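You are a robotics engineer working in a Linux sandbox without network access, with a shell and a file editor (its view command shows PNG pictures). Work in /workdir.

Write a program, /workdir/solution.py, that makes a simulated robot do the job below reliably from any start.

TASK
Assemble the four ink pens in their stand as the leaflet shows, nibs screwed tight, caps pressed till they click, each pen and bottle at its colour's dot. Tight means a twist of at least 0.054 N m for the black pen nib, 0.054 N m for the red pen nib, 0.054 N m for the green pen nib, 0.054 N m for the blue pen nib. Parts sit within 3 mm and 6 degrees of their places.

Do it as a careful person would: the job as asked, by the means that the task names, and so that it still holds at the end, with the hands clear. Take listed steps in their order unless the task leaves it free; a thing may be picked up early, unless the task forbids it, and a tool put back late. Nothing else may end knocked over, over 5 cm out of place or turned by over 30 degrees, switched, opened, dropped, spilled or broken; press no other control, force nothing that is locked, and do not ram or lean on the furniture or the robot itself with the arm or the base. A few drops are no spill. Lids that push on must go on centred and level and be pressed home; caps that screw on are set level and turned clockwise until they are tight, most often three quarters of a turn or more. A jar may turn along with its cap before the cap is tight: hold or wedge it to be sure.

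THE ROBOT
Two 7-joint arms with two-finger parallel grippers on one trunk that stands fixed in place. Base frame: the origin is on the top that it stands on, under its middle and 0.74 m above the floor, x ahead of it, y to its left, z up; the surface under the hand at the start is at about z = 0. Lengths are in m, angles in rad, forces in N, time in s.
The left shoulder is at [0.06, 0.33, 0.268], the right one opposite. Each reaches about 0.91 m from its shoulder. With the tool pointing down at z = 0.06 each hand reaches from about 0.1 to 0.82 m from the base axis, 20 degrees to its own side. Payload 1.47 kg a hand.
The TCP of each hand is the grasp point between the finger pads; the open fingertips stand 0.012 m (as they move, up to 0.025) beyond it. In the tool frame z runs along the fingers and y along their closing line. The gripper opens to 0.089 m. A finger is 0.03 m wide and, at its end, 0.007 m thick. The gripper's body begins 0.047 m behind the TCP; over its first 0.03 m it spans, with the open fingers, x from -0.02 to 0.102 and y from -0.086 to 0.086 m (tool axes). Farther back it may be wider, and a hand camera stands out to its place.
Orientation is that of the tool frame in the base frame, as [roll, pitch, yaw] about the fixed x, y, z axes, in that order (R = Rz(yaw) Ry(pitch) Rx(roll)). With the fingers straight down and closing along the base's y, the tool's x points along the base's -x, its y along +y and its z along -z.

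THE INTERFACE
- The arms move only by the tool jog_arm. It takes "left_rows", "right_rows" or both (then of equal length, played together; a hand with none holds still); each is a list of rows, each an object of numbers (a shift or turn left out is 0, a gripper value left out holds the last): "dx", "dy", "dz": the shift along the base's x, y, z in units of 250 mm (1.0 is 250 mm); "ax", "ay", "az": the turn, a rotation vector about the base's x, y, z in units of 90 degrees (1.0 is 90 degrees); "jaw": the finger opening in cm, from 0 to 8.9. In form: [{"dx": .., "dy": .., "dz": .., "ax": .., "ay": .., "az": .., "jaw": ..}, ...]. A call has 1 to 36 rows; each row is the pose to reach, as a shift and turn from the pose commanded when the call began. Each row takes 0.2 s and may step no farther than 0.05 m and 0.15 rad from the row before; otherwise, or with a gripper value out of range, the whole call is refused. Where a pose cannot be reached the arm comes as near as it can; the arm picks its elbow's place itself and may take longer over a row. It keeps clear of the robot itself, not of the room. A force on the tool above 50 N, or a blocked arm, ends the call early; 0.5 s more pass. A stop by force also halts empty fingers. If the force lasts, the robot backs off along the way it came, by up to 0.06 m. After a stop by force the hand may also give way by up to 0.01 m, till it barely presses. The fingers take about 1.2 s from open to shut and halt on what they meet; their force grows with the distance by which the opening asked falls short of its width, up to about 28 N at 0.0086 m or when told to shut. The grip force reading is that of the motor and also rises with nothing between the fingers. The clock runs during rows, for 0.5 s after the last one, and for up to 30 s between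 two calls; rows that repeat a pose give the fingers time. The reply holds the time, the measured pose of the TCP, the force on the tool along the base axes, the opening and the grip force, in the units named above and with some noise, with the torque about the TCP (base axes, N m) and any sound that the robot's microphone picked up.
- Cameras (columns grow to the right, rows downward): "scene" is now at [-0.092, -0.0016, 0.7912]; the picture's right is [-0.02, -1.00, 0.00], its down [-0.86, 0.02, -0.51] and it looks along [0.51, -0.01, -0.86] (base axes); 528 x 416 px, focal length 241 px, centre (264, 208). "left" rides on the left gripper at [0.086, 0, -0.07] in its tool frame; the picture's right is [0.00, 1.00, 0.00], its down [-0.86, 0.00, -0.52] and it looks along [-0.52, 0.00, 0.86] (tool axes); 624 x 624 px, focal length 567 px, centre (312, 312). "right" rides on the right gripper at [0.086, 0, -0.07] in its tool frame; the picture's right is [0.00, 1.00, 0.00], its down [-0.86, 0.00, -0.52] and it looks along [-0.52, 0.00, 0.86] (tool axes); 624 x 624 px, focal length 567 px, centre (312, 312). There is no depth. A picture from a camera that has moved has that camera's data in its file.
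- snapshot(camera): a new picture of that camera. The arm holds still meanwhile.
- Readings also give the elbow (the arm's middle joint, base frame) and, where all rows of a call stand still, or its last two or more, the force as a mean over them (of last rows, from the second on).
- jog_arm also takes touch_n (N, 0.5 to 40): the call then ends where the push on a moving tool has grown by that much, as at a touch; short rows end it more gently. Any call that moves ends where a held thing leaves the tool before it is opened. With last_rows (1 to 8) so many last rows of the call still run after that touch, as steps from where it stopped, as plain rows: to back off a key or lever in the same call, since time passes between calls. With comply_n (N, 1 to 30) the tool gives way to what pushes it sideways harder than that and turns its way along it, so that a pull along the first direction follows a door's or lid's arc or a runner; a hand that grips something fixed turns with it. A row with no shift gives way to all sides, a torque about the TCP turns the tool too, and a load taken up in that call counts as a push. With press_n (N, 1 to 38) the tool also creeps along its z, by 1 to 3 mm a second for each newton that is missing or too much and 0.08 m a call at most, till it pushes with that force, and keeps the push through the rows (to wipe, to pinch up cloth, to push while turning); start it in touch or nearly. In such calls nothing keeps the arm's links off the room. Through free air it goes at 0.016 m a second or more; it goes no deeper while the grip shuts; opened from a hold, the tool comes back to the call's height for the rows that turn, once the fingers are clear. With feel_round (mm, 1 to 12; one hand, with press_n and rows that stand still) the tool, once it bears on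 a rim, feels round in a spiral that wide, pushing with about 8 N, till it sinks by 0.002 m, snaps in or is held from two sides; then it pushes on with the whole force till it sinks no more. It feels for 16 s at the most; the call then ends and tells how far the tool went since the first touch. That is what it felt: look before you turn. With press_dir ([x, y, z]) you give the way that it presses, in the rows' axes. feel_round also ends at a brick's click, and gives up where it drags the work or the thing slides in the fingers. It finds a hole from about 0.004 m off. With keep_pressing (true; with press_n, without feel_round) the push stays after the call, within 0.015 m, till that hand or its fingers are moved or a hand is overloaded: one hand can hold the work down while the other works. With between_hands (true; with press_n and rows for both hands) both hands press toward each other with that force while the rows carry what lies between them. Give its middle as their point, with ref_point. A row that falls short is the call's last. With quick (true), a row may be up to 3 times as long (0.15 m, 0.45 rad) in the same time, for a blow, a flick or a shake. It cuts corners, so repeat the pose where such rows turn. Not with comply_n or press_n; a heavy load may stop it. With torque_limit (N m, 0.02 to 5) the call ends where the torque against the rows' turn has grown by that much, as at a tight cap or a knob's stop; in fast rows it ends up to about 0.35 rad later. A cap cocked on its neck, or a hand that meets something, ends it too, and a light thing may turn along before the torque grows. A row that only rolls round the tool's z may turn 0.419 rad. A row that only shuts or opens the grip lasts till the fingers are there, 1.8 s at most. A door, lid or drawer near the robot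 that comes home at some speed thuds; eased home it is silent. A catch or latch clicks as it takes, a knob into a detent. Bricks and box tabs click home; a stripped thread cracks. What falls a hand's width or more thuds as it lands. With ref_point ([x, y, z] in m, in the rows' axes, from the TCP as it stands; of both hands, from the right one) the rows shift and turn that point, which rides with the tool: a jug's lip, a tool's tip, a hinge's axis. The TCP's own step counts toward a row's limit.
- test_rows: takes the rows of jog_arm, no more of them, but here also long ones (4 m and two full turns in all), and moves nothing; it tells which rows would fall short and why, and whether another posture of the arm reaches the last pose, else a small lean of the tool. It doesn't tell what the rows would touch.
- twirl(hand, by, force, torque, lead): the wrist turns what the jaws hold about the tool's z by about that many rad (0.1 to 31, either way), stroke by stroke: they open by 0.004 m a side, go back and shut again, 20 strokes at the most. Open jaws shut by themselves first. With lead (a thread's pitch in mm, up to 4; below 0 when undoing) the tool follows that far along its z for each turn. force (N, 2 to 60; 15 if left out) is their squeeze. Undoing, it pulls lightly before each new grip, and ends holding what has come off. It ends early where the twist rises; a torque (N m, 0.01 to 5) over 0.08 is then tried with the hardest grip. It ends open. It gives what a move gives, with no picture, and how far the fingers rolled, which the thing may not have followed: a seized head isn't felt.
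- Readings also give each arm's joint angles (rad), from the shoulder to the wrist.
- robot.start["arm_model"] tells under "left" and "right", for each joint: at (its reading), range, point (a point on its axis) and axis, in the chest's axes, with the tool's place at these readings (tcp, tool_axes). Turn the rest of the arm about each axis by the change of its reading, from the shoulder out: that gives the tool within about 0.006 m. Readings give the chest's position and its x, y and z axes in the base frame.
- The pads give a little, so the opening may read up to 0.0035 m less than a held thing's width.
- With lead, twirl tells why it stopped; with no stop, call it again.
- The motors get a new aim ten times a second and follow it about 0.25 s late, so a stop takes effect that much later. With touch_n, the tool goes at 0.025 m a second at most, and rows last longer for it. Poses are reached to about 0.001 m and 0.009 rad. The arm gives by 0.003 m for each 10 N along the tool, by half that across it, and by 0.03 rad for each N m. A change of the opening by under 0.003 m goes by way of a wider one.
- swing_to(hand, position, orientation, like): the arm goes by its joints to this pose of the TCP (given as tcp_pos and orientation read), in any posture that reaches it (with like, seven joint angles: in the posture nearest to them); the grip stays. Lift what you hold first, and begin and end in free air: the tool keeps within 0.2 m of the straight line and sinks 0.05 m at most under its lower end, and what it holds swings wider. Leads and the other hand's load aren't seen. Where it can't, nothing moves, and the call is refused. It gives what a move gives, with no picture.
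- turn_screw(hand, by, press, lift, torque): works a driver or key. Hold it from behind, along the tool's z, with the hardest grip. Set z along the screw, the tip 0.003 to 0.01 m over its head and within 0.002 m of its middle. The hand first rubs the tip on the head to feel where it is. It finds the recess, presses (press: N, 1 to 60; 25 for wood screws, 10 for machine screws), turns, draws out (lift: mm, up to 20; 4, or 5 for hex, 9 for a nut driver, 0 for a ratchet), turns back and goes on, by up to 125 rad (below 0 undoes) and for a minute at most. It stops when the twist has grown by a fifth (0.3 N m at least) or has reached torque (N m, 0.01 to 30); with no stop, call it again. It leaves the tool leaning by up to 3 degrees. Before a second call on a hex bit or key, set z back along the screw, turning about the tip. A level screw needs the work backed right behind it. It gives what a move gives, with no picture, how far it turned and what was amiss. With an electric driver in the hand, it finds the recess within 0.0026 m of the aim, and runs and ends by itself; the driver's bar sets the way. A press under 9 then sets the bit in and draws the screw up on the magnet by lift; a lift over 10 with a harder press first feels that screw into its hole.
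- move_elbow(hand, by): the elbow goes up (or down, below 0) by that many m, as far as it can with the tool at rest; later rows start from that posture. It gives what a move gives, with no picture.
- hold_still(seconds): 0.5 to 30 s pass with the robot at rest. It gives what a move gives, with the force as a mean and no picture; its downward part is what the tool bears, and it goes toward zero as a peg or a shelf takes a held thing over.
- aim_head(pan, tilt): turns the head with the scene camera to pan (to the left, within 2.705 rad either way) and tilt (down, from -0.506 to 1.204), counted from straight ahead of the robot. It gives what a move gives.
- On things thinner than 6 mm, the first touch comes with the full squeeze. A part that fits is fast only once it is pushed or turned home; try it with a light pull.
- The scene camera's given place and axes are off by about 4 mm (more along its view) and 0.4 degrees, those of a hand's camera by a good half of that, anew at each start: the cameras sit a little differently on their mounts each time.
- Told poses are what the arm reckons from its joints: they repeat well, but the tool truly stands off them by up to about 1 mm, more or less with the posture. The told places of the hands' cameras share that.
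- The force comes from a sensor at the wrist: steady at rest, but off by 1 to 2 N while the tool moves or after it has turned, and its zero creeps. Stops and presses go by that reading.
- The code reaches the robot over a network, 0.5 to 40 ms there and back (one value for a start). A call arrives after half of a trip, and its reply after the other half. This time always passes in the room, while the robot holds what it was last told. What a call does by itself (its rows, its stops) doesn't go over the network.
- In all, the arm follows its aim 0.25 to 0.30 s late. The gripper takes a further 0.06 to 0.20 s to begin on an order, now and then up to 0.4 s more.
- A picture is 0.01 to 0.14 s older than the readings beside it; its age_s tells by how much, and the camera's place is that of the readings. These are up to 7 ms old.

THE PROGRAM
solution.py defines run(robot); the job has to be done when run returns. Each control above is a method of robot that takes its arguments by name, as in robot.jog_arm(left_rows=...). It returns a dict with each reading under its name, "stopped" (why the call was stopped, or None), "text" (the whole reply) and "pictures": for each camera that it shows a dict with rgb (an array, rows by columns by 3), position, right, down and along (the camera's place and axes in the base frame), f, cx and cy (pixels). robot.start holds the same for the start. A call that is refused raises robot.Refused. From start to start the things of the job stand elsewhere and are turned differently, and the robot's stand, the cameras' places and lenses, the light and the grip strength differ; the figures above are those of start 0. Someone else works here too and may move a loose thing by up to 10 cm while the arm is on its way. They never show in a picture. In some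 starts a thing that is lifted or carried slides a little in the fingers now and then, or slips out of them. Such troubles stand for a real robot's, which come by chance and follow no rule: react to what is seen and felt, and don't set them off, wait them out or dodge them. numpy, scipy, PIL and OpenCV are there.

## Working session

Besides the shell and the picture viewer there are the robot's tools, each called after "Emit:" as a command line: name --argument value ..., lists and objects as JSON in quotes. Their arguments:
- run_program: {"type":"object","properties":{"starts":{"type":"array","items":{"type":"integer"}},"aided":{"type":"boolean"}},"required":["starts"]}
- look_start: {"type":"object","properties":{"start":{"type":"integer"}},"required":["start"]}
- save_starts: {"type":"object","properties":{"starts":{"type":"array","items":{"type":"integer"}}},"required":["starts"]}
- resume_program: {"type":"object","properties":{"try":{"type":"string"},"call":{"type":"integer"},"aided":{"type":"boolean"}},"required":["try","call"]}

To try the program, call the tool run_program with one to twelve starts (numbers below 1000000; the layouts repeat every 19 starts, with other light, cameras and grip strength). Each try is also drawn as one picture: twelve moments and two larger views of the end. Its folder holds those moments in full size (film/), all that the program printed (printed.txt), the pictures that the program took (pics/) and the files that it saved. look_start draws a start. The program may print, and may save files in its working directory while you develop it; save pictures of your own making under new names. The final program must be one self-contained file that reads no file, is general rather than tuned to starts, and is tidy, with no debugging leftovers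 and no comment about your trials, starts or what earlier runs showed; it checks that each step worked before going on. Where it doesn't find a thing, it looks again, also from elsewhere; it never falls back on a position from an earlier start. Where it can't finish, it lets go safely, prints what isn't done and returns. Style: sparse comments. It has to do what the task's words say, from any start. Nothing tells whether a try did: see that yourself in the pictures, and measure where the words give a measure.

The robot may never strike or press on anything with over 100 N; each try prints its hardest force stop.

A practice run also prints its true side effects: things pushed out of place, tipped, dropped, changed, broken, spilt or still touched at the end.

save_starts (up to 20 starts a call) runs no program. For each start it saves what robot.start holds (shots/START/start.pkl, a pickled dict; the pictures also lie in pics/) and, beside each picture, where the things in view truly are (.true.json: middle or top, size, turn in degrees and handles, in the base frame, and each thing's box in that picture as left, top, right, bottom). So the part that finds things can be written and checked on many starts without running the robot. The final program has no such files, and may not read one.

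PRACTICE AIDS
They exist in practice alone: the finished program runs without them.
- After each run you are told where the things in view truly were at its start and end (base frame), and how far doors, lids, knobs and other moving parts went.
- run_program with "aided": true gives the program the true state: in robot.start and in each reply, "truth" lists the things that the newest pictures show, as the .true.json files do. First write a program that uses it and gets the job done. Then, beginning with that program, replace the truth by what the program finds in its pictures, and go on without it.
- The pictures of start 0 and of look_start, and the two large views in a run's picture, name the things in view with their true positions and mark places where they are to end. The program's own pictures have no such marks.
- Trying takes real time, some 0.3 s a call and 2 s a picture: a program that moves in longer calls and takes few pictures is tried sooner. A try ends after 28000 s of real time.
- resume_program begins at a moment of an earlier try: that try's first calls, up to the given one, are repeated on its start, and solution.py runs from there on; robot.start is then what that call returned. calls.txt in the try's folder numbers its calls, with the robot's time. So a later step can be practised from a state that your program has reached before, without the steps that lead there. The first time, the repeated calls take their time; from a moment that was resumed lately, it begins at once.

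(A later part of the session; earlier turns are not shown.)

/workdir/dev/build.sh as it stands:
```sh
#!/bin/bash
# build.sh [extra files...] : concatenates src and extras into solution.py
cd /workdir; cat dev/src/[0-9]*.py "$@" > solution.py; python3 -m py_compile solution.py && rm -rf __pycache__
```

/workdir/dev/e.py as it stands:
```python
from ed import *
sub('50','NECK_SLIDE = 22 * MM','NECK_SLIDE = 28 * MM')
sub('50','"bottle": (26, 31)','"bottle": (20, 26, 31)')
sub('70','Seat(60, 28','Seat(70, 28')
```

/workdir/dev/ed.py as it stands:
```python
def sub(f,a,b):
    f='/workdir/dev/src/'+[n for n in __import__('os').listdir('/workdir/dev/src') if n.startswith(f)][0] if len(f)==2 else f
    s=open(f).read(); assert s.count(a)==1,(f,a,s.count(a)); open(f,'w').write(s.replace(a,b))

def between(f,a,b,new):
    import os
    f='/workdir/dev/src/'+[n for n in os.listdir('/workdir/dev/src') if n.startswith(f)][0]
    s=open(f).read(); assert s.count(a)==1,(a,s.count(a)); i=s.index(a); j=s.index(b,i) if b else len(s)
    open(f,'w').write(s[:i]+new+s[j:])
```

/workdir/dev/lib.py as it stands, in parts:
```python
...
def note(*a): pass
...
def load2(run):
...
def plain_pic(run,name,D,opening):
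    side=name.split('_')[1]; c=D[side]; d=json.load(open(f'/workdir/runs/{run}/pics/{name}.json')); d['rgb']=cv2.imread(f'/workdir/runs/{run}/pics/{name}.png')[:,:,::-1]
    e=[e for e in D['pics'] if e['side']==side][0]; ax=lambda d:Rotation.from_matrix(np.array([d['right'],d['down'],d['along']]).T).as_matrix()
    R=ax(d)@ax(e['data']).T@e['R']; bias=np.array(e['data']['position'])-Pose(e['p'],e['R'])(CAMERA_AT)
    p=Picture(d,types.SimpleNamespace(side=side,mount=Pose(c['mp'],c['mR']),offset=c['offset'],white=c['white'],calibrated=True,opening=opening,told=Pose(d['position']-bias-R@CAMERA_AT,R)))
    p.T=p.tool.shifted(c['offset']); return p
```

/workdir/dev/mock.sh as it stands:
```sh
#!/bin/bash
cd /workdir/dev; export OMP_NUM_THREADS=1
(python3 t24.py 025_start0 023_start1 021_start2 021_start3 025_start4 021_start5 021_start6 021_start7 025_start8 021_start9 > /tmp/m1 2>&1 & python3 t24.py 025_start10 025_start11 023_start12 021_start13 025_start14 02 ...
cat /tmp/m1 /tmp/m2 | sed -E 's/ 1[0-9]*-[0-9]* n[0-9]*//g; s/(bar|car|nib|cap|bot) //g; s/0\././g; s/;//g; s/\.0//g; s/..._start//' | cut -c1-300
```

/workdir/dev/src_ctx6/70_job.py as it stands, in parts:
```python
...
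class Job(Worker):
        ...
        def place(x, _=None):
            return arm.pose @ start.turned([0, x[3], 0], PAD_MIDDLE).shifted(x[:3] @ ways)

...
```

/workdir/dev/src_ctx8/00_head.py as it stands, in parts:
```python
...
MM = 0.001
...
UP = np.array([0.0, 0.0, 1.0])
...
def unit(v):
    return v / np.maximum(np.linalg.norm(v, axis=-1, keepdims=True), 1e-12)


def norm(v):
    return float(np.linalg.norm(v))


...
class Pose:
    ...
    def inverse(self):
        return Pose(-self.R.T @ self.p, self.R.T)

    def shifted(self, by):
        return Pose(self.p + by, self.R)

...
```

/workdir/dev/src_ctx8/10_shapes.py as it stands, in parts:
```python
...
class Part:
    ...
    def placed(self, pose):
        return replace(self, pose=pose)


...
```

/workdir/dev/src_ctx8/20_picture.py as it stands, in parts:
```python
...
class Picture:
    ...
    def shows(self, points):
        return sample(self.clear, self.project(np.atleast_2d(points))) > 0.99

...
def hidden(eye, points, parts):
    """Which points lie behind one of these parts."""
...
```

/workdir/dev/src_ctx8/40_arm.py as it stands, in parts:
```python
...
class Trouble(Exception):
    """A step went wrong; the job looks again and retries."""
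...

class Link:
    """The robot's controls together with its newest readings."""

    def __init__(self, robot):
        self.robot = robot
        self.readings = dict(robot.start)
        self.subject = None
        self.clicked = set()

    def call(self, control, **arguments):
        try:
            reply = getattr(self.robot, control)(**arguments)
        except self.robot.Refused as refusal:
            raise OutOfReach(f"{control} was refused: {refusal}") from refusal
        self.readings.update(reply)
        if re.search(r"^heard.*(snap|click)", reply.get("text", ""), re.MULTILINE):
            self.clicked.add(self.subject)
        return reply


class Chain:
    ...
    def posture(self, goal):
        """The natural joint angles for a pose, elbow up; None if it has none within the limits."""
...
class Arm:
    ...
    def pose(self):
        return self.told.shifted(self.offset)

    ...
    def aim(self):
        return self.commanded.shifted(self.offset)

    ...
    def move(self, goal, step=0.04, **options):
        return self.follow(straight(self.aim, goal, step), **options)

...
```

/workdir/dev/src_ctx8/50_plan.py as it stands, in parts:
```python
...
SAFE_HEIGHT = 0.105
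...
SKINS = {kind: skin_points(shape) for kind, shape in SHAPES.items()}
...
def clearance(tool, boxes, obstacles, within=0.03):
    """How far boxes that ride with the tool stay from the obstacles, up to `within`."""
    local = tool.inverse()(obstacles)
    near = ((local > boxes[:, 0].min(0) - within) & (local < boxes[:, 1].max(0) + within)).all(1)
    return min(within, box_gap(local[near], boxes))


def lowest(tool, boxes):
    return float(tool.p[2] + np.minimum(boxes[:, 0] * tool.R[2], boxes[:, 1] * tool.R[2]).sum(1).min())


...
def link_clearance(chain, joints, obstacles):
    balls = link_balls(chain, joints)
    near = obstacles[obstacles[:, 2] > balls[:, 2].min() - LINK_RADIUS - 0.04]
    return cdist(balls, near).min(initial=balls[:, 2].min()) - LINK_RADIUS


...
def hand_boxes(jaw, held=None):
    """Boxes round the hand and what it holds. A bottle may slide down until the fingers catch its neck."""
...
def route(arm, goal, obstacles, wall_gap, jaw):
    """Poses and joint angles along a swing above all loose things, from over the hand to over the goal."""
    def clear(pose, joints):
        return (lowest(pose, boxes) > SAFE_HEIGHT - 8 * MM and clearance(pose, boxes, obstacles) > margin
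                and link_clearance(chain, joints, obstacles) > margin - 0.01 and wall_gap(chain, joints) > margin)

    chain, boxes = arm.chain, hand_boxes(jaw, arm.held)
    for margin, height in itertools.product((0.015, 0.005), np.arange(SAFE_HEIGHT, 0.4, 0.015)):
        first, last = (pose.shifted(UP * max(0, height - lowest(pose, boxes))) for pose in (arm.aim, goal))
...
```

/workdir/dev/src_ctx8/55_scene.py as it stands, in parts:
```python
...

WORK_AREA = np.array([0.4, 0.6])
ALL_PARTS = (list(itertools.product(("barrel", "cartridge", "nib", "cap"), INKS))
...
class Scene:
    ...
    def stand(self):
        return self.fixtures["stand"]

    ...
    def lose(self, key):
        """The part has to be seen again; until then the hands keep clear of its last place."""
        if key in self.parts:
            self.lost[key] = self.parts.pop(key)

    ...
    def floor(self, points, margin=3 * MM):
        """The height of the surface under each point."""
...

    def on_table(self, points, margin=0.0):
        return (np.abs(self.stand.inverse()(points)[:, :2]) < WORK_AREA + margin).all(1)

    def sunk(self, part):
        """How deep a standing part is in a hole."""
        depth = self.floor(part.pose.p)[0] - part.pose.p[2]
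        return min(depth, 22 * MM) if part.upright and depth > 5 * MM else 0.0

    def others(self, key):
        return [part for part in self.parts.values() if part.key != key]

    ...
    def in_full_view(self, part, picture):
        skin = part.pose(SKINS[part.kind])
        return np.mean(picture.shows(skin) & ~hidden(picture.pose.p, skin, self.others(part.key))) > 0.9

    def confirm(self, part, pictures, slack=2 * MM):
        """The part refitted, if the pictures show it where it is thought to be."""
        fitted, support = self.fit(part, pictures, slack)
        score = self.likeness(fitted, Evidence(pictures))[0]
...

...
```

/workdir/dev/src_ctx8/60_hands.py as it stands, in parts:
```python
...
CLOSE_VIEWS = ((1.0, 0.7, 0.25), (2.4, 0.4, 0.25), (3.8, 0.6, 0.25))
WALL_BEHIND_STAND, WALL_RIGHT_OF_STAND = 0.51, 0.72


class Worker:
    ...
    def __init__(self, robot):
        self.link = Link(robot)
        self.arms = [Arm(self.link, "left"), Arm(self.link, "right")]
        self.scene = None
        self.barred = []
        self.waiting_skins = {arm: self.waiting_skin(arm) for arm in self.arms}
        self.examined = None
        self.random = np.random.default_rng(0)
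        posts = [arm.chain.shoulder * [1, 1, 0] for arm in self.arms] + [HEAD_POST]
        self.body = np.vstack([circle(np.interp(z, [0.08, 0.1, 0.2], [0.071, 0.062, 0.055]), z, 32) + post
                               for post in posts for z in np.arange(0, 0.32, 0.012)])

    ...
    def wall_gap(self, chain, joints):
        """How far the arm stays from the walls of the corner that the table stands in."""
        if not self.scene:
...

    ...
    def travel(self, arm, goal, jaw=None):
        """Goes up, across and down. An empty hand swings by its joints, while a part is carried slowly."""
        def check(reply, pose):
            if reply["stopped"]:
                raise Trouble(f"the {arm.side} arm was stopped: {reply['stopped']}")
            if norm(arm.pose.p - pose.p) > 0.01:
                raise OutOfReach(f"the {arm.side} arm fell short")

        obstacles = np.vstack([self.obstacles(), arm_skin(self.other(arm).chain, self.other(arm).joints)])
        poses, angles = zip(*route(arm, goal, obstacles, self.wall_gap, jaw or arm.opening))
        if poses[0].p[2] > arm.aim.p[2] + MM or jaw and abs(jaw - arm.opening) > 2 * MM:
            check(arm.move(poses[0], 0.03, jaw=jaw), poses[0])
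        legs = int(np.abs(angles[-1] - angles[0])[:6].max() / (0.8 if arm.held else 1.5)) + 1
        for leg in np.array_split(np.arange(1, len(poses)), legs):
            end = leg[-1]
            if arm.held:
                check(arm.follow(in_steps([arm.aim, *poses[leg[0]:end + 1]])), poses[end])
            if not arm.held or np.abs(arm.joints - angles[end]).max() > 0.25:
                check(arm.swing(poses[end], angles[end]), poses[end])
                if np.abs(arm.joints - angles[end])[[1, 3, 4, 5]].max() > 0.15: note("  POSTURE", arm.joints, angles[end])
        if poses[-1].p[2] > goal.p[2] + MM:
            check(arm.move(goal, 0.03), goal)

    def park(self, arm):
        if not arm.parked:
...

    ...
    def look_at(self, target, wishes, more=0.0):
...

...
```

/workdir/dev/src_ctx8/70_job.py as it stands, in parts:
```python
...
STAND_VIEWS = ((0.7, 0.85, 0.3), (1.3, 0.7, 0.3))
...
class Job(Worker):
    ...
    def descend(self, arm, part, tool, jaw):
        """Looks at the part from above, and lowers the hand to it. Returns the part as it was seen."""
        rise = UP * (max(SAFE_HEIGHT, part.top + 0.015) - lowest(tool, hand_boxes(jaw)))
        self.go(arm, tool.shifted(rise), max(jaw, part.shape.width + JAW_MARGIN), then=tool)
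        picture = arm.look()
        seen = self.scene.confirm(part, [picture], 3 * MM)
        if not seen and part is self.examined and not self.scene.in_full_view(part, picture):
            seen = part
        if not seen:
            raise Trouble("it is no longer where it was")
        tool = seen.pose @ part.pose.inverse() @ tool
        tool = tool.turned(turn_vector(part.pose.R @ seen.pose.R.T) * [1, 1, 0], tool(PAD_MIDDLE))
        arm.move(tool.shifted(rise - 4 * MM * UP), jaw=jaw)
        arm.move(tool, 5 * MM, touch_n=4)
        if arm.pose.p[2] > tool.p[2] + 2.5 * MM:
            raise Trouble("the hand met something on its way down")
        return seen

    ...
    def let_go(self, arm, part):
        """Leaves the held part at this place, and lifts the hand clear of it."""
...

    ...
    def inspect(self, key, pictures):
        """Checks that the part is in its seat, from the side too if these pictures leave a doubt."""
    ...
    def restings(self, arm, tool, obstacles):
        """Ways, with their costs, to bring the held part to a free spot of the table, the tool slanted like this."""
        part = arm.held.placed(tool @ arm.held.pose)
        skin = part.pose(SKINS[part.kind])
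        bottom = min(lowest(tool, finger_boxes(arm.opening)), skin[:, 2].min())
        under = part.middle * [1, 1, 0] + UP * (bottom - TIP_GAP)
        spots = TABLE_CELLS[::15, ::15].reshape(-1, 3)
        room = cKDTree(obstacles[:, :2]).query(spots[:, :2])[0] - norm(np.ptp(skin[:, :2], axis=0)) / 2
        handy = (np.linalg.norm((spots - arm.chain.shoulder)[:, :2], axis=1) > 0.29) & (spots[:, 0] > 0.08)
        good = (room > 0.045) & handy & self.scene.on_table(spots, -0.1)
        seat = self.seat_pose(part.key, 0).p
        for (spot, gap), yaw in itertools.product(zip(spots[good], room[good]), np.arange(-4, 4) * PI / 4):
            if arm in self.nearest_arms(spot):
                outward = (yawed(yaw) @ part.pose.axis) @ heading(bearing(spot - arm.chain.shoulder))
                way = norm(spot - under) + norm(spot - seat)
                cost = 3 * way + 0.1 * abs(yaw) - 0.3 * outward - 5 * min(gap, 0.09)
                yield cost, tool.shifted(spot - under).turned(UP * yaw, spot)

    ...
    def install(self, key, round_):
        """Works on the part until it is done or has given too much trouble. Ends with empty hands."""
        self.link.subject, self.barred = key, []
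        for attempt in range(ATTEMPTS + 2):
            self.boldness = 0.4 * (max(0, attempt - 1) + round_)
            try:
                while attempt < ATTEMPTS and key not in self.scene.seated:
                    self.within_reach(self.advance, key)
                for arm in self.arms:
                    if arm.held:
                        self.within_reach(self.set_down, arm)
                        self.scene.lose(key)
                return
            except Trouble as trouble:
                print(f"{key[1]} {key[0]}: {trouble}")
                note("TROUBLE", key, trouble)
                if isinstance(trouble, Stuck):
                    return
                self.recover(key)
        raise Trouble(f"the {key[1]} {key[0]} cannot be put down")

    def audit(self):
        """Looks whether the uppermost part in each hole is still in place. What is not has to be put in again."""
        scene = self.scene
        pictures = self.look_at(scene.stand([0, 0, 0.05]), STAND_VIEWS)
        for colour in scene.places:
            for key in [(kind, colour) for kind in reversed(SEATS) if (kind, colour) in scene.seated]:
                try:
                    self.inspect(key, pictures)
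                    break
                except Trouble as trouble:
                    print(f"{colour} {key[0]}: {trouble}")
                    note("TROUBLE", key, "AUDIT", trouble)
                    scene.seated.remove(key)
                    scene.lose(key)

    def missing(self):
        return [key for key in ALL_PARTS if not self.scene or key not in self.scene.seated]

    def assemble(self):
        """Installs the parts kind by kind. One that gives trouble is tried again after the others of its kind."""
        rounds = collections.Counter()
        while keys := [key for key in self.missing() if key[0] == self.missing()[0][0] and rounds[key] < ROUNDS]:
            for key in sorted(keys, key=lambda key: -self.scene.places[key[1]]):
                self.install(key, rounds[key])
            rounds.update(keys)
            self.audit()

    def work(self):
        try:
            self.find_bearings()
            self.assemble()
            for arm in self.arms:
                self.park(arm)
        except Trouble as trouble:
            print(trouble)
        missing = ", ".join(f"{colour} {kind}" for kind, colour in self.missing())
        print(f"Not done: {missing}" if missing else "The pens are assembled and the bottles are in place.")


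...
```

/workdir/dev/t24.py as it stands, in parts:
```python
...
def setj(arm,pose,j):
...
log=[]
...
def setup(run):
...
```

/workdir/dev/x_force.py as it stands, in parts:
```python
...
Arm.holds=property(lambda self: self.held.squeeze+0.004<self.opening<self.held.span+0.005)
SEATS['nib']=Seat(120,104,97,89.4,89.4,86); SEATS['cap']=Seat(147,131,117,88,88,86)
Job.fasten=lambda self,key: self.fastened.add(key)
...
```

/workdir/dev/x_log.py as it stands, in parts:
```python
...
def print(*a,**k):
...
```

```bash
cd /workdir/dev; cat > /tmp/e1.py <<'EOF'
from ed import *
sub('50','''    def clear(pose, joints):
        return (lowest(pose, boxes) > SAFE_HEIGHT - 8 * MM and clearance(pose, boxes, obstacles) > margin
                and link_clearance(chain, joints, obstacles) > margin - 0.01 and wall_gap(chain, joints) > margin)

    chain, boxes = arm.chain, hand_boxes(jaw, arm.held)
''','''    def arm_gap(joints):
        return min(link_clearance(chain, joints, obstacles) + 0.01, wall_gap(chain, joints))

    def clear(pose, joints):
        needed = min(margin, gap_now + 0.02 * (norm(joints - begin) - 0.2))  # an arm that is too near has to draw away
        return (lowest(pose, boxes) > SAFE_HEIGHT - 8 * MM and clearance(pose, boxes, obstacles) > margin
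                and arm_gap(joints) > needed)

    chain, boxes = arm.chain, hand_boxes(jaw, arm.held)
    gap_now = arm_gap(arm.joints)
''')
sub('40','''class Link:
''','''class Halt(Exception):
    """The job cannot go on."""


class Link:
''')
sub('60','''        self.barred = []
        self.waiting_skins''','''        self.barred = []
        self.failed_ways = 0
        self.waiting_skins''')
sub('60','''        poses, angles = zip(*route(arm, goal, obstacles, self.wall_gap, jaw or arm.opening))
''','''        self.failed_ways += 1
        if self.failed_ways > MOST_FAILED_WAYS:
            raise Halt(f"the {arm.side} arm cannot get away from where it is")
        poses, angles = zip(*route(arm, goal, obstacles, self.wall_gap, jaw or arm.opening))
''')
sub('60','''            check(arm.move(goal, 0.03), goal)
''','''            check(arm.move(goal, 0.03), goal)
        self.failed_ways = 0
''')
sub('60','''WALL_BEHIND_STAND, WALL_RIGHT_OF_STAND = 0.51, 0.72
''','''WALL_BEHIND_STAND, WALL_RIGHT_OF_STAND = 0.51, 0.72
MOST_FAILED_WAYS = 80
''')
sub('55','WORK_AREA = np.array([0.4, 0.6])','WORK_AREA = np.array([0.4, 0.68])\nINNER_AREA = np.array([0.3, 0.5])')
sub('55','''    def on_table(self, points, margin=0.0):
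        return (np.abs(self.stand.inverse()(points)[:, :2]) < WORK_AREA + margin).all(1)''','''    def on_table(self, points, area=WORK_AREA):
        return (np.abs(self.stand.inverse()(points)[:, :2]) < area).all(1)''')
sub('70','self.scene.on_table(spots, -0.1)','self.scene.on_table(spots, INNER_AREA)')
sub('55','''        skin = part.pose(SKINS[part.kind])
        return np.mean(picture.shows(skin) & ~hidden(picture.pose.p, skin, self.others(part.key))) > 0.9
''','''        skin, eye = SKINS[part.kind], picture.pose.p
        skin = part.pose(skin[skin[:, 2] >= self.sunk(part)])
        rays = (skin + reach * MM * unit(eye - skin) for reach in range(4, 44, 4))
        behind_block = np.any([self.floor(ray, 0) > ray[:, 2] for ray in rays], axis=0)
        return np.mean(picture.shows(skin) & ~behind_block & ~hidden(eye, skin, self.others(part.key))) > 0.9
''')
sub('70','''        seen = self.scene.confirm(part, [picture], 3 * MM)
        if not seen and part is self.examined and not self.scene.in_full_view(part, picture):
            seen = part
''','''        trusted = part is self.examined and not self.scene.in_full_view(part, picture)
        seen = part if trusted else self.scene.confirm(part, [picture], 3 * MM)
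''')
between('70','    def audit(self):','    def missing(self):','''    def audit(self, kind):
        """Looks whether the parts of this kind and the caps are still in place. What is not has to be put in again."""
        pictures = self.look_at(self.scene.stand([0, 0, 0.05]), STAND_VIEWS)
        for key in sorted(key for key in self.scene.seated if key[0] in (kind, "cap")):
            try:
                self.inspect(key, pictures)
            except Trouble as trouble:
                print(f"{key[1]} {key[0]}: {trouble}")
                note("TROUBLE", key, "AUDIT", trouble)
                self.scene.seated.remove(key)
                self.scene.lose(key)

''')
sub('70','self.audit()','self.audit(keys[0][0])')
sub('70','raise Trouble(f"the {key[1]} {key[0]} cannot be put down")','raise Halt(f"the {key[1]} {key[0]} cannot be put down on a free spot")')
sub('70','''    def work(self):''','''    def empty_hand(self, arm):
        """Lowers the held part right where it is, and lets go of it once it rests."""
        height = (arm.pose @ arm.held.pose)(SKINS[arm.held.kind])[:, 2].min()
        arm.move(arm.aim.shifted(-UP * height), 4 * MM, touch_n=3)
        self.let_go(arm, arm.held.placed(arm.pose @ arm.held.pose))

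    def work(self):''')
sub('70','''        except Trouble as trouble:
            print(trouble)
        missing''','''        except (Trouble, Halt) as reason:
            print(reason)
            for arm in self.arms:
                if arm.held:
                    self.empty_hand(arm)
        missing''')
EOF
cat ed.py; cp /tmp/e1.py e.py; python3 e.py; grep -n "on_table" src/*.py; sed -i 's/self.audit()/self.audit(keys[0][0])/; s/Seat(147,131,117,88,88,86)/Seat(147,131,117,89,89,86)/' x_force.py; ./build.sh dev/x_log.py; sed -n '/def audit/,$p' src/70_job.py; cat lib.py
```

```text
def sub(f,a,b):
    f='/workdir/dev/src/'+[n for n in __import__('os').listdir('/workdir/dev/src') if n.startswith(f)][0] if len(f)==2 else f
    s=open(f).read(); assert s.count(a)==1,(f,a,s.count(a)); open(f,'w').write(s.replace(a,b))

def between(f,a,b,new):
    import os
    f='/workdir/dev/src/'+[n for n in os.listdir('/workdir/dev/src') if n.startswith(f)][0]
    s=open(f).read(); assert s.count(a)==1,(a,s.count(a)); i=s.index(a); j=s.index(b,i) if b else len(s)
    open(f,'w').write(s[:i]+new+s[j:])
src/55_scene.py:54:    def on_table(self, points, area=WORK_AREA):
src/55_scene.py:108:            return np.array([(*spot, way, tilt) for spot in spots[self.on_table(spots)] for way in ways]).reshape(-1, 5)
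src/70_job.py:399:        good = (room > 0.045) & handy & self.scene.on_table(spots, INNER_AREA)
    def audit(self, kind):
        """Looks whether the parts of this kind and the caps are still in place. What is not has to be put in again."""
        pictures = self.look_at(self.scene.stand([0, 0, 0.05]), STAND_VIEWS)
        for key in sorted(key for key in self.scene.seated if key[0] in (kind, "cap")):
            try:
                self.inspect(key, pictures)
            except Trouble as trouble:
                print(f"{key[1]} {key[0]}: {trouble}")
                note("TROUBLE", key, "AUDIT", trouble)
                self.scene.seated.remove(key)
                self.scene.lose(key)

    def missing(self):
        return [key for key in ALL_PARTS if not self.scene or key not in self.scene.seated]

    def assemble(self):
        """Installs the parts kind by kind. One that gives trouble is tried again after the others of its kind."""
        rounds = collections.Counter()
        while keys := [key for key in self.missing() if key[0] == self.missing()[0][0] and rounds[key] < ROUNDS]:
            for key in sorted(keys, key=lambda key: -self.scene.places[key[1]]):
                self.install(key, rounds[key])
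            rounds.update(keys)
            self.audit(keys[0][0])

    def empty_hand(self, arm):
        """Lowers the held part right where it is, and lets go of it once it rests."""
        height = (arm.pose @ arm.held.pose)(SKINS[arm.held.kind])[:, 2].min()
        arm.move(arm.aim.shifted(-UP * height), 4 * MM, touch_n=3)
        self.let_go(arm, arm.held.placed(arm.pose @ arm.held.pose))

    def work(self):
        try:
            self.find_bearings()
            self.assemble()
            for arm in self.arms:
                self.park(arm)
        except (Trouble, Halt) as reason:
            print(reason)
            for arm in self.arms:
                if arm.held:
                    self.empty_hand(arm)
        missing = ", ".join(f"{colour} {kind}" for kind, colour in self.missing())
        print(f"Not done: {missing}" if missing else "The pens are assembled and the bottles are in place.")


def run(robot):
    Job(robot).work()
import glob,pickle,json,types,sys,time
def note(*a): pass
for _f in sorted(glob.glob('/workdir/dev/src/[0-9]*.py')): exec(compile(open(_f).read(),_f,'exec'))
np.set_printoptions(precision=2,suppress=True,linewidth=200)
def save(n,im): cv2.imwrite(f'/workdir/pics/{n}.png',np.ascontiguousarray(np.clip(im,0,255).astype(np.uint8)[:,:,::-1]))
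def overlay(pic,items,size=400,pad=20,gamma=0.7,centre=None):
    px=[pic.project(p(s.edges(pic,p)[0])) for s,p in items]
    a=np.vstack(px if centre is None else px[:centre]);c=(a.min(0)+a.max(0))/2;h=min(np.ptp(a,axis=0).max()/2+pad,330);k=size/2/h
    M=np.array([[-k,0,size/2+k*c[0]],[0,-k,size/2+k*c[1]]])
    im=cv2.warpAffine((255*(pic.image/255)**gamma*(0.75+0.25*pic.clear[...,None])).astype(np.uint8),M,(size,size),flags=cv2.INTER_CUBIC)
    for q in np.vstack(px):
        u=M@[*q,1]
        if abs(u).max()<5000: cv2.circle(im,tuple(np.round(u*16).astype(int)),10,(255,255,0),-1,cv2.LINE_AA,4)
    return im
def label(im,t):
    im=np.ascontiguousarray(np.clip(im,0,255).astype(np.uint8))
    for i,l in enumerate(t.split('\n')): cv2.putText(im,l,(2,12+13*i),0,0.42,(0,255,255),1)
    return im
def mosaic(n,ims,cols):
    H=max(i.shape[0] for i in ims);W=max(i.shape[1] for i in ims)
    ims=[np.pad(i,((0,H-i.shape[0]),(0,W-i.shape[1]),(0,0))) for i in ims]
    while len(ims)%cols: ims.append(ims[0]*0)
    save(n,np.vstack([np.hstack(ims[i:i+cols]) for i in range(0,len(ims),cols)]))
def load(run):
    D=pickle.load(open(run+'/data.pkl','rb'));P=[]
    for e in D['pics']:
        if e['side']=='scene': p=Picture(e['data'])
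        else:
            c=D[e['side']]
            p=Picture(e['data'],types.SimpleNamespace(side=e['side'],mount=Pose(c['mp'],c['mR']),offset=c['offset'],white=c['white'],calibrated=True,opening=e['opening'],told=Pose(e['p'],e['R']),held=None))
        p.tag,p.side,p.truth=e['tag'],e['side'],e.get('truth');P.append(p)
    return P,D['truth'],Pose(*D['stand'])
RUNS=sorted(glob.glob('/workdir/runs/00[78]_*'),key=lambda r:int(r.split('start')[1]))
def keyof(name):
    w=name.split()
    if w[-1]=='bottle': return ('bottle','sepia' if w[0]=='sepia' else 'white')
    return (w[-1],w[0]) if w[-1] in SHAPES else None
def true_parts(T):
    out={}
    for n,t in (T.items() if isinstance(T,dict) else [(t['name'],t) for t in T]):
        k=keyof(n)
        if k and t['tilt']<5: out[k]=Part(*k,level(*t['centre'][:2],t['foot_top_z'][0],np.radians(t['yaw']+90)))
    return out
PAL={'red':(255,0,0),'green':(0,220,0),'blue':(0,0,255),'black':(0,0,0),'wood':(230,190,60),'sepia':(200,0,200),'white':(255,255,255)}
def paints(p):
    o=np.full(p.image.shape,128.,np.float32)
    for k,c in PAL.items(): m=p.paint(k)[...,None]; o=o*(1-m)+m*np.array(c,np.float32)
    return o*p.clear[...,None]+(1-p.clear[...,None])*np.array([60,90,90],np.float32)
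def small(im,n=330): return cv2.resize(np.ascontiguousarray(im[::-1,::-1]),(n,n),interpolation=cv2.INTER_AREA)
def full_truth(r,T):
    for f in glob.glob('/workdir/shots/%d/pics/*.true.json'%(int(r.split('start')[1])%19)):
        j=json.load(open(f))
        for t in (j if isinstance(j,list) else j['things']): T.setdefault(t['name'],t)
    return T
def compare(found,T,quiet=False):
    TK={keyof(n):t for n,t in T.items() if keyof(n)};o=[]
    for k,(sc,su,p) in found.items():
        t=TK.get(k);e=norm(p.middle-t['centre'])*1000 if t else -1
        tl=np.degrees(np.arccos(np.clip(p.pose.axis[2],-1,1)))
        bad=t is None or e>4 or abs(tl-t['tilt'])>8
        if bad or not quiet: o.append(f"{'**' if bad else ''}{k[1][:3]}-{k[0][:3]} {sc:.2f}/{su:.2f} e{e:.0f}"+(f" t{tl:.0f}/{t and t['tilt']}" if tl>5 or (t and t['tilt']>5) else ''))
    return '; '.join(o)
def load2(run):
    run=glob.glob(f'/workdir/runs/{run}')[0] if not run.startswith('/') else run
    D=pickle.load(open(run+'/data.pkl','rb'));E={e['n']:e for e in D['pics']}
    D['b']={}
    for side in ('left','right'):
        es=[e for e in E.values() if e['side']==side]
        b=D['b'][side]=np.mean([e['data']['position']-e['p']-e['R']@CAMERA_AT for e in es],0)*(int(run.split('/')[-1][:3])<=16) if es else 0
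        for e in es: e['p']=e['p']+b
    def get(n):
        e=E[n];c=D[e['side']];d=dict(e['data']);d['rgb']=cv2.imdecode(d['rgb'],1)
        p=Picture(d,types.SimpleNamespace(side=e['side'],mount=Pose(c['mp'],c['mR']),offset=c['offset'],white=c['white'],calibrated=True,opening=e['opening'],told=Pose(e['p'],e['R']),held=None))
        p.n=n;p.truth=e['truth'];p.T=p.tool.shifted(c['offset']);p.held=e['held'] and Part(*e['held'][0],Pose(*e['held'][1]))
        if e['scene']:
            s=e['scene'];S=p.scene=Scene(None);S.fixtures={k:Pose(*v) for k,v in s['fix'].items()};S.parts={k:Part(*k,Pose(*v)) for k,v in s['parts'].items()};S.seated=s['seated'];S.places=s['places']
        return p
    return D,E,get
def plain_pic(run,name,D,opening):
    side=name.split('_')[1]; c=D[side]; d=json.load(open(f'/workdir/runs/{run}/pics/{name}.json')); d['rgb']=cv2.imread(f'/workdir/runs/{run}/pics/{name}.png')[:,:,::-1]
    e=[e for e in D['pics'] if e['side']==side][0]; ax=lambda d:Rotation.from_matrix(np.array([d['right'],d['down'],d['along']]).T).as_matrix()
    R=ax(d)@ax(e['data']).T@e['R']; bias=np.array(e['data']['position'])-Pose(e['p'],e['R'])(CAMERA_AT)
    p=Picture(d,types.SimpleNamespace(side=side,mount=Pose(c['mp'],c['mR']),offset=c['offset'],white=c['white'],calibrated=True,opening=opening,told=Pose(d['position']-bias-R@CAMERA_AT,R)))
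    p.T=p.tool.shifted(c['offset']); return p
```

```bash
cd /workdir/dev; cat > t54.py <<'EOF'
from t24 import *
job=setup('025_start14'); D,E,get=load2('025_start14')
L,R=job.arms
job.park(L)
T=plain_pic('029_start52','418_right',D,.025).T
setj(R,T,R.chain.posture(T)); R.parked=False
t=time.time(); job.park(R); print('ok',log[-1],time.time()-t)
EOF
python3 t54.py; ./mock.sh
```

```text
ok (0.1517589198639408, 0.1517589198639408, 0.318, 0.318, 37, 0.04671955108642578) 0.047519683837890625
0 l l l.3 l.3 l.2 l.2 l l r r r r.3 NOPLAN r r r r l maxT .2
1 l l l l l l l l r r r.2 r.5 r.3 r r r r l maxT .2
2 l l l.2 l.2 l.3 l.2 l l r r r r.5 r.2 r r r r l maxT .2
3 l l l.3 l l l l l r r r.2 r.5 r.5 r r r r l maxT .2
4 l.3 l l.5 l.2 l.3 l.5 l l.2 r r.3 r.5 r.5 r.5 r.3 r.3 r r.3 r.5 maxT .2
5 l l l.3 l.2 l l.2 l l r r r r1 r.3 r r r r.3 l maxT .2
6 l l l.2 l l l l l r r.3 r.3 r.2 r.9 r.3 r r1 r l maxT .2
7 l l l l l l l l r r r r r.5 r r r1 r l maxT .2
8 l l l.3 l l.3 l.3 l l r1 r.3 r.3 r.5 r.3 r r r r l maxT .2
9 l l l.3 l.2 B l l l l r r r.9 r.3 r.2 r r r r.2 r maxT .2
10 l l l.2 l.3 l l.3 l l NOPLAN r r.2 r.5 r.9 NOPLAN r r r l maxT .2
11 l l l.3 l.2 B l l l l r r r NOPLAN r r r r r.3 r maxT .2
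12 l l l l l l l l r r r r.3 r.3 r r r r r maxT .2
13 l l l l l l l l r r r.2 NOPLAN r.3 r r1 r r l maxT .2
14 l l l l l l l l r r r1.4 99-135 n29 r.5 r.3 r r r r r maxT .2
15 l l l.2 l.3 l l.2 l l r1 r r.2 r.3 r.5 r.2 r r r l maxT .2
16 l l l.5 l.2 l.3 l.5 l l r r r.2 r.5 r.8 r.3 r r r l maxT .2
17 l l l l l l l l r1 r r r.5 r.3 r r r r l.3 maxT .2
18 l l l l.3 l r l l.3 r r r r r r r r r r maxT .2
```

```bash
cd /workdir/dev; ./build.sh dev/x_log.py dev/x_force.py; cat tr.py; cat lg.sh; cat tt.py
```

```text
import sys,re,glob
for f in sorted(glob.glob(f'/workdir/runs/{sys.argv[1]}*/log.txt')):
    print('==',f.split('/')[-2]); cur=None; out=[]
    for l in open(f):
        m=re.match(r' *(\d+) +[\d.]+ +(FORCED|TROUBLE|FAILED) \((\w+ \w+)\) ?(.*)',l)
        if 'Traceback' in l or 'POSTURE' in l or 'MOVED' in l: out.append('\n'+l.strip()[-200:]); cur=None
        if 'BARRED' in l: out.append(' B')
        if not m or 'stopped: forced' in l: continue
        if m[3]!=cur: out.append(f'\n{m[3]}:'); cur=m[3]
        w=m[4].replace('it ','').replace('the ','').replace('there is ','')[:22] if m[2]=='TROUBLE' else m[2][:4]
        out.append(f' {m[1]} {w};')
    print(''.join(out).strip())
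#!/bin/bash
# lg.sh run from to [pattern-to-drop]
awk -v a=$2 -v b=$3 '$1>=a && $1<=b' /workdir/runs/$1/log.txt | grep -Ev "${4:-elbow|ADVANCE|drift}" | sed -E 's/; the commanded pose is now the measured one//; s/the twist at the wrist rose to the torque asked for/TWIST/; s/ +/ /g; s/([0-9]\.[0-9][0-9])[0-9]+/\1/g' | cut -c1-${W:-140}
# truth trace: tt.py RUN 'name' ...
import pickle,sys,numpy as np
D=pickle.load(open('/workdir/runs/%s/data.pkl'%sys.argv[1].replace('_','_start'),'rb'))
for name in sys.argv[2:]:
    last=None;o=[];ln=0
    for p in D['pics']:
        for t in p['truth'] or []:
            if all(w in t['name'] for w in name.split()):
                c=np.array(t['centre'])
                if last is None or np.linalg.norm(c-last)>0.003: o.append('(..%d) %d:%s t%s'%(ln,p['n'],(c*1000).round().astype(int).tolist(),t['tilt'])); last=c
                ln=p['n']
    print(name,' '.join(o),'..',ln)
```

Emit:
run_program --starts '[58,59,60,62,63,64,66,71]' --aided true

```text
start 58: the program ran to its end; ended at 1450 s after 958 calls; force stops 0; side effects: none; picture: runs/030_start58/film.png
truly, at the start (base frame, m): black pen barrel middle [0.422, 0.254, 0.048], turned -116.0 degrees; black ink cartridge middle [0.352, 0.229, 0.044], turned -116.0 degrees; red pen barrel middle [0.469, 0.231, 0.048], turned -116.0 degrees; green pen barrel middle [0.328, 0.298, 0.048], turned -116.0 degrees; green ink cartridge middle [0.446, 0.184, 0.044], turned -116.0 degrees; blue pen barrel middle [0.375, 0.276, 0.048], turned -116.0 degrees; blue ink cartridge middle [0.399, 0.207, 0.044], turned -116.0 degrees; sepia ink bottle middle [0.391, -0.218, 0.032], turned -11.0 degrees; pen cleaner bottle middle [0.389, 0.068, 0.032], turned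 173.0 degrees; black pen nib middle [0.379, -0.325, 0.021], turned 133.0 degrees; red pen nib middle [0.34, -0.349, 0.033], turned -147.0 degrees; red pen cap middle [0.261, -0.489, 0.024], turned 43.0 degrees; green pen cap middle [0.351, -0.421, 0.036], turned -90.0 degrees; blue pen cap middle [0.42, -0.461, 0.024], turned -7.0 degrees; leaflet middle [0.581, -0.204, 0.133], turned -81.0 degrees; nib holder middle [0.325, -0.395, 0.011], turned -90.0 degrees
truly, at the end (base frame, m): green pen barrel middle [0.306, -0.106, 0.048], turned -90.0 degrees; blue pen barrel middle [0.306, -0.158, 0.048], turned -150.0 degrees; sepia ink bottle middle [0.306, 0.056, 0.038], turned 138.0 degrees; pen cleaner bottle middle [0.306, -0.216, 0.038], turned -139.0 degrees; black pen cap middle [0.306, -0.002, 0.114], turned -146.0 degrees; red pen cap middle [0.306, -0.054, 0.114], turned -83.0 degrees; green pen cap middle [0.306, -0.106, 0.114], turned 90.0 degrees; blue pen cap middle [0.306, -0.158, 0.114], turned 162.0 degrees; barrel holder middle [0.387, 0.241, 0.013], turned -116.0 degrees; nib holder middle [0.325, -0.395, 0.011], turned -90.0 degrees
The pens are assembled and the bottles are in place.

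start 59: the program ran to its end; ended at 950 s after 655 calls; force stops 0; side effects: none; picture: runs/030_start59/film.png
truly, at the start (base frame, m): black pen barrel middle [0.318, 0.388, 0.048], turned -78.0 degrees; black ink cartridge middle [0.277, 0.326, 0.044], turned -78.0 degrees; red pen barrel middle [0.368, 0.398, 0.048], turned -78.0 degrees; red ink cartridge middle [0.226, 0.316, 0.044], turned -78.0 degrees; green pen barrel middle [0.216, 0.367, 0.048], turned -78.0 degrees; green ink cartridge middle [0.379, 0.347, 0.044], turned -78.0 degrees; blue pen barrel middle [0.267, 0.377, 0.048], turned -78.0 degrees; blue ink cartridge middle [0.328, 0.337, 0.044], turned -78.0 degrees; sepia ink bottle middle [0.397, -0.118, 0.032], turned -116.0 degrees; pen cleaner bottle middle [0.411, 0.191, 0.032], turned -2.0 degrees; black pen nib middle [0.467, -0.251, 0.021], turned 127.0 degrees; black pen cap middle [0.279, -0.387, 0.024], turned 98.0 degrees; red pen nib middle [0.321, -0.225, 0.021], turned 86.0 degrees; red pen cap middle [0.299, -0.321, 0.036], turned -90.0 degrees; green pen nib middle [0.299, -0.269, 0.033], turned -90.0 degrees; green pen cap middle [0.323, -0.379, 0.024], turned -138.0 degrees
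truly, at the end (base frame, m): black pen barrel middle [0.306, 0.098, 0.048], turned -90.0 degrees; red pen barrel middle [0.306, 0.046, 0.048], turned -150.0 degrees; green pen barrel middle [0.306, -0.006, 0.048], turned 149.0 degrees; blue pen barrel middle [0.306, -0.058, 0.048], turned -90.0 degrees; sepia ink bottle middle [0.306, 0.156, 0.038], turned 62.0 degrees; pen cleaner bottle middle [0.306, -0.116, 0.038], turned -174.0 degrees; black pen cap middle [0.306, 0.098, 0.114], turned -30.0 degrees; red pen cap middle [0.306, 0.046, 0.114], turned 111.0 degrees; green pen cap middle [0.306, -0.006, 0.114], turned 135.0 degrees; blue pen cap middle [0.306, -0.058, 0.114], turned -94.0 degrees; barrel holder middle [0.297, 0.357, 0.013], turned -78.0 degrees; nib holder middle [0.325, -0.295, 0.011], turned -90.0 degrees
The pens are assembled and the bottles are in place.

start 60: the program ran to its end; ended at 997 s after 663 calls; force stops 0; side effects: none; picture: runs/030_start60/film.png
truly, at the start (base frame, m): black pen barrel middle [0.339, 0.315, 0.048], turned -64.0 degrees; black ink cartridge middle [0.316, 0.245, 0.044], turned -64.0 degrees; red pen barrel middle [0.386, 0.338, 0.048], turned -64.0 degrees; red ink cartridge middle [0.269, 0.222, 0.044], turned -64.0 degrees; green pen barrel middle [0.246, 0.269, 0.048], turned -64.0 degrees; green ink cartridge middle [0.409, 0.291, 0.044], turned -64.0 degrees; blue pen barrel middle [0.293, 0.292, 0.048], turned -64.0 degrees; blue ink cartridge middle [0.362, 0.268, 0.044], turned -64.0 degrees; sepia ink bottle middle [0.523, -0.337, 0.032], turned -32.0 degrees; pen cleaner bottle middle [0.466, 0.01, 0.032], turned 25.0 degrees; black pen nib middle [0.369,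 -0.299, 0.033], turned -35.0 degrees; black pen cap middle [0.192, -0.39, 0.024], turned -22.0 degrees; red pen cap middle [0.318, -0.474, 0.024], turned -77.0 degrees; green pen nib middle [0.274, -0.308, 0.033], turned -93.0 degrees; green pen cap middle [0.323, -0.363, 0.036], turned -93.0 degrees; blue pen nib middle [0.233, -0.322, 0.033], turned 109.0 degrees
truly, at the end (base frame, m): black pen barrel middle [0.306, -0.002, 0.048], turned -151.0 degrees; red pen barrel middle [0.306, -0.054, 0.048], turned -150.0 degrees; green pen barrel middle [0.306, -0.106, 0.048], turned -150.0 degrees; blue pen barrel middle [0.306, -0.158, 0.048], turned 150.0 degrees; blue ink cartridge middle [0.306, -0.157, 0.066], turned 179.0 degrees; sepia ink bottle middle [0.306, 0.056, 0.038], turned -96.0 degrees; pen cleaner bottle middle [0.306, -0.217, 0.038], turned 26.0 degrees; black pen cap middle [0.306, -0.002, 0.114], turned 137.0 degrees; red pen cap middle [0.306, -0.054, 0.114], turned 41.0 degrees; green pen cap middle [0.306, -0.106, 0.114], turned 44.0 degrees; blue pen nib middle [0.296, -0.277, 0.008], turned 83.0 degrees; blue pen cap middle [0.382, -0.467, 0.024], turned -73.0 degrees; barrel holder middle [0.327, 0.28, 0.013], turned -64.0 degrees; nib holder middle [0.298, -0.336, 0.011], turned -93.0 degrees
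Not done: blue nib, blue cap

start 62: the program ran to its end; ended at 1128 s after 764 calls; force stops 0; side effects: none; picture: runs/030_start62/film.png
truly, at the start (base frame, m): black pen barrel middle [0.329, 0.322, 0.048], turned -69.0 degrees; black ink cartridge middle [0.299, 0.255, 0.044], turned -69.0 degrees; red pen barrel middle [0.378, 0.34, 0.048], turned -69.0 degrees; red ink cartridge middle [0.25, 0.236, 0.044], turned -69.0 degrees; green pen barrel middle [0.232, 0.285, 0.048], turned -69.0 degrees; green ink cartridge middle [0.396, 0.291, 0.044], turned -69.0 degrees; blue pen barrel middle [0.281, 0.303, 0.048], turned -69.0 degrees; blue ink cartridge middle [0.348, 0.273, 0.044], turned -69.0 degrees; sepia ink bottle middle [0.373, -0.117, 0.032], turned -147.0 degrees; pen cleaner bottle middle [0.354, 0.143, 0.032], turned 150.0 degrees; black pen nib middle [0.451, -0.346, 0.021], turned -32.0 degrees; black pen cap middle [0.25, -0.342, 0.036], turned 11.0 degrees; red pen nib middle [0.361, -0.256, 0.033], turned -8.0 degrees; red pen cap middle [0.3, -0.466, 0.024], turned 110.0 degrees; green pen nib middle [0.298, -0.305, 0.033], turned 94.0 degrees; green pen cap middle [0.334, -0.425, 0.024], turned 138.0 degrees
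truly, at the end (base frame, m): black pen barrel middle [0.306, 0.048, 0.048], turned -150.0 degrees; red pen barrel middle [0.306, -0.004, 0.048], turned 150.0 degrees; green pen barrel middle [0.306, -0.056, 0.048], turned 150.0 degrees; blue pen barrel middle [0.306, -0.108, 0.048], turned -150.0 degrees; sepia ink bottle middle [0.306, 0.107, 0.038], turned -112.0 degrees; pen cleaner bottle middle [0.305, -0.166, 0.038], turned 24.0 degrees; black pen cap middle [0.306, 0.048, 0.114], turned 100.0 degrees; red pen cap middle [0.306, -0.004, 0.114], turned -17.0 degrees; green pen cap middle [0.306, -0.056, 0.114], turned -175.0 degrees; blue pen nib middle [0.306, -0.108, 0.11], turned 10.0 degrees; blue pen cap middle [0.306, -0.108, 0.114], turned 39.0 degrees; barrel holder middle [0.314, 0.288, 0.013], turned -69.0 degrees; nib holder middle [0.315, -0.299, 0.011], turned -93.0 degrees
The pens are assembled and the bottles are in place.

start 63: the program ran to its end; ended at 1501 s after 1078 calls; force stops 0; side effects: none; picture: runs/030_start63/film.png
truly, at the start (base frame, m): black pen barrel middle [0.333, 0.244, 0.048], turned -88.0 degrees; black ink cartridge middle [0.283, 0.191, 0.044], turned -88.0 degrees; red pen barrel middle [0.385, 0.246, 0.048], turned -88.0 degrees; red ink cartridge middle [0.231, 0.189, 0.044], turned -88.0 degrees; green pen barrel middle [0.229, 0.241, 0.048], turned -88.0 degrees; green ink cartridge middle [0.387, 0.194, 0.044], turned -88.0 degrees; blue pen barrel middle [0.281, 0.243, 0.048], turned -88.0 degrees; blue ink cartridge middle [0.335, 0.193, 0.044], turned -88.0 degrees; sepia ink bottle middle [0.415, -0.25, 0.032], turned -142.0 degrees; pen cleaner bottle middle [0.412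, 0.003, 0.032], turned -16.0 degrees; green pen cap middle [0.377, -0.48, 0.024], turned 75.0 degrees; blue pen cap middle [0.364, -0.42, 0.01], turned 109.0 degrees; leaflet middle [0.571, -0.027, 0.133], turned -84.0 degrees; nib holder middle [0.236, -0.431, 0.011], turned -71.0 degrees; barrel holder middle [0.308, 0.218, 0.013], turned -88.0 degrees
truly, at the end (base frame, m): black pen barrel middle [0.306, -0.002, 0.048], turned -150.0 degrees; red pen barrel middle [0.306, -0.054, 0.048], turned -150.0 degrees; green pen barrel middle [0.306, -0.106, 0.048], turned -150.0 degrees; blue pen barrel middle [0.306, -0.158, 0.048], turned 150.0 degrees; sepia ink bottle middle [0.306, 0.056, 0.038], turned 117.0 degrees; pen cleaner bottle middle [0.306, -0.216, 0.038], turned -8.0 degrees; black pen cap middle [0.306, -0.002, 0.114], turned 165.0 degrees; red pen cap middle [0.306, -0.054, 0.114], turned -122.0 degrees; green pen cap middle [0.306, -0.106, 0.114], turned 165.0 degrees; blue pen cap middle [0.306, -0.159, 0.114], turned -123.0 degrees; nib holder middle [0.236, -0.431, 0.011], turned -71.0 degrees; barrel holder middle [0.308, 0.217, 0.013], turned -88.0 degrees
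The pens are assembled and the bottles are in place.

start 64: the program ran to its end; ended at 1024 s after 693 calls; force stops 0; side effects: none; picture: runs/030_start64/film.png
truly, at the start (base frame, m): black pen barrel middle [0.41, 0.379, 0.048], turned -109.0 degrees; black ink cartridge middle [0.344, 0.347, 0.044], turned -109.0 degrees; red pen barrel middle [0.459, 0.362, 0.048], turned -109.0 degrees; red ink cartridge middle [0.295, 0.364, 0.044], turned -109.0 degrees; green pen barrel middle [0.312, 0.413, 0.048], turned -109.0 degrees; green ink cartridge middle [0.442, 0.313, 0.044], turned -109.0 degrees; blue pen barrel middle [0.361, 0.396, 0.048], turned -109.0 degrees; blue ink cartridge middle [0.393, 0.33, 0.044], turned -109.0 degrees; sepia ink bottle middle [0.404, -0.102, 0.032], turned 53.0 degrees; pen cleaner bottle middle [0.423, 0.009, 0.032], turned 4.0 degrees; black pen nib middle [0.393, -0.226, 0.021], turned 69.0 degrees; black pen cap middle [0.189, -0.288, 0.024], turned -147.0 degrees; red pen nib middle [0.373, -0.28, 0.033], turned -92.0 degrees; red pen cap middle [0.301, -0.403, 0.024], turned 7.0 degrees; green pen nib middle [0.321, -0.278, 0.033], turned -92.0 degrees; green pen cap middle [0.349, -0.41, 0.024], turned 52.0 degrees
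truly, at the end (base frame, m): black pen barrel middle [0.306, 0.098, 0.048], turned -150.0 degrees; red pen barrel middle [0.306, 0.046, 0.048], turned -150.0 degrees; green pen barrel middle [0.306, -0.006, 0.048], turned 150.0 degrees; blue pen barrel middle [0.306, -0.058, 0.048], turned -150.0 degrees; sepia ink bottle middle [0.306, 0.156, 0.038], turned -143.0 degrees; pen cleaner bottle middle [0.306, -0.116, 0.038], turned -173.0 degrees; black pen cap middle [0.306, 0.098, 0.114], turned 31.0 degrees; red pen cap middle [0.306, 0.046, 0.114], turned 50.0 degrees; green pen cap middle [0.306, -0.006, 0.114], turned 41.0 degrees; blue pen cap middle [0.306, -0.058, 0.114], turned 103.0 degrees; barrel holder middle [0.377, 0.363, 0.013], turned -109.0 degrees; nib holder middle [0.346, -0.305, 0.011], turned -92.0 degrees
The pens are assembled and the bottles are in place.

start 66: the program ran to its end; ended at 2022 s after 1461 calls; force stops 1, the hardest at 56 N; side effects: none; picture: runs/030_start66/film.png
truly, at the start (base frame, m): black pen barrel middle [0.254, 0.209, 0.048], turned -74.0 degrees; black ink cartridge middle [0.218, 0.145, 0.044], turned -74.0 degrees; red pen barrel middle [0.303, 0.224, 0.048], turned -74.0 degrees; red ink cartridge middle [0.168, 0.13, 0.044], turned -74.0 degrees; green pen barrel middle [0.154, 0.18, 0.048], turned -74.0 degrees; green ink cartridge middle [0.318, 0.174, 0.044], turned -74.0 degrees; blue pen barrel middle [0.204, 0.195, 0.048], turned -74.0 degrees; blue ink cartridge middle [0.268, 0.16, 0.044], turned -74.0 degrees; sepia ink bottle middle [0.385, -0.303, 0.032], turned 11.0 degrees; pen cleaner bottle middle [0.449, -0.211, 0.032], turned 119.0 degrees; black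 pen nib middle [0.462, -0.487, 0.021], turned 35.0 degrees; red pen cap middle [0.273, -0.529, 0.036], turned 178.0 degrees; green pen cap middle [0.354, -0.612, 0.024], turned 20.0 degrees; blue pen cap middle [0.406, -0.591, 0.024], turned 71.0 degrees; leaflet middle [0.625, -0.218, 0.133], turned -102.0 degrees; barrel holder middle [0.236, 0.177, 0.013], turned -74.0 degrees
truly, at the end (base frame, m): black pen barrel middle [0.306, -0.102, 0.048], turned -30.0 degrees; red pen barrel middle [0.306, -0.154, 0.048], turned -90.0 degrees; green pen barrel middle [0.306, -0.206, 0.048], turned -90.0 degrees; green ink cartridge middle [0.306, -0.206, 0.066], turned 179.0 degrees; blue pen barrel middle [0.306, -0.258, 0.048], turned -30.0 degrees; sepia ink bottle middle [0.306, -0.044, 0.038], turned -168.0 degrees; pen cleaner bottle middle [0.306, -0.317, 0.038], turned 82.0 degrees; black pen cap middle [0.306, -0.102, 0.114], turned -170.0 degrees; red pen cap middle [0.306, -0.154, 0.114], turned -180.0 degrees; green pen nib middle [0.402, -0.112, 0.008], turned 174.0 degrees; green pen cap middle [0.354, -0.612, 0.024], turned 20.0 degrees; blue pen nib middle [0.306, -0.258, 0.11], turned 114.0 degrees; blue pen cap middle [0.306, -0.258, 0.114], turned -157.0 degrees; nib holder middle [0.321, -0.502, 0.011], turned -89.0 degrees; barrel holder middle [0.236, 0.177, 0.013], turned -74.0 degrees
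Not done: green nib, green cap

start 71: the program ran to its end; ended at 931 s after 633 calls; force stops 0; side effects: none; picture: runs/030_start71/film.png
truly, at the start (base frame, m): black pen barrel middle [0.285, 0.209, 0.048], turned -57.0 degrees; red pen barrel middle [0.329, 0.237, 0.048], turned -57.0 degrees; green pen barrel middle [0.197, 0.153, 0.048], turned -57.0 degrees; blue pen barrel middle [0.241, 0.181, 0.048], turned -57.0 degrees; sepia ink bottle middle [0.375, -0.266, 0.032], turned -172.0 degrees; pen cleaner bottle middle [0.457, -0.124, 0.032], turned 90.0 degrees; red pen cap middle [0.292, -0.497, 0.024], turned 43.0 degrees; green pen nib middle [0.275, -0.314, 0.007], turned -12.0 degrees; blue pen cap middle [0.45, -0.454, 0.024], turned 61.0 degrees; leaflet middle [0.624, -0.094, 0.133], turned -92.0 degrees; nib holder middle [0.325, -0.395, 0.011], turned -90.0 degrees; barrel holder middle [0.277, 0.173, 0.013], turned -57.0 degrees
truly, at the end (base frame, m): black pen barrel middle [0.306, -0.002, 0.048], turned 152.0 degrees; red pen barrel middle [0.306, -0.054, 0.048], turned 150.0 degrees; red ink cartridge middle [0.306, -0.054, 0.066], turned 179.0 degrees; green pen barrel middle [0.306, -0.106, 0.048], turned -90.0 degrees; green ink cartridge middle [0.306, -0.106, 0.066], turned 178.0 degrees; blue pen barrel middle [0.306, -0.158, 0.048], turned 150.0 degrees; blue ink cartridge middle [0.306, -0.158, 0.066], turned 178.0 degrees; sepia ink bottle middle [0.306, 0.056, 0.038], turned -18.0 degrees; pen cleaner bottle middle [0.306, -0.216, 0.038], turned -70.0 degrees; black pen cap middle [0.306, -0.002, 0.114], turned -37.0 degrees; red pen cap middle [0.306, -0.054, 0.114], turned 145.0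 degrees; green pen cap middle [0.306, -0.106, 0.114], turned 175.0 degrees; blue pen cap middle [0.306, -0.158, 0.114], turned -171.0 degrees; nib holder middle [0.325, -0.395, 0.011], turned -90.0 degrees; barrel holder middle [0.277, 0.173, 0.013], turned -58.0 degrees
The pens are assembled and the bottles are in place.
```

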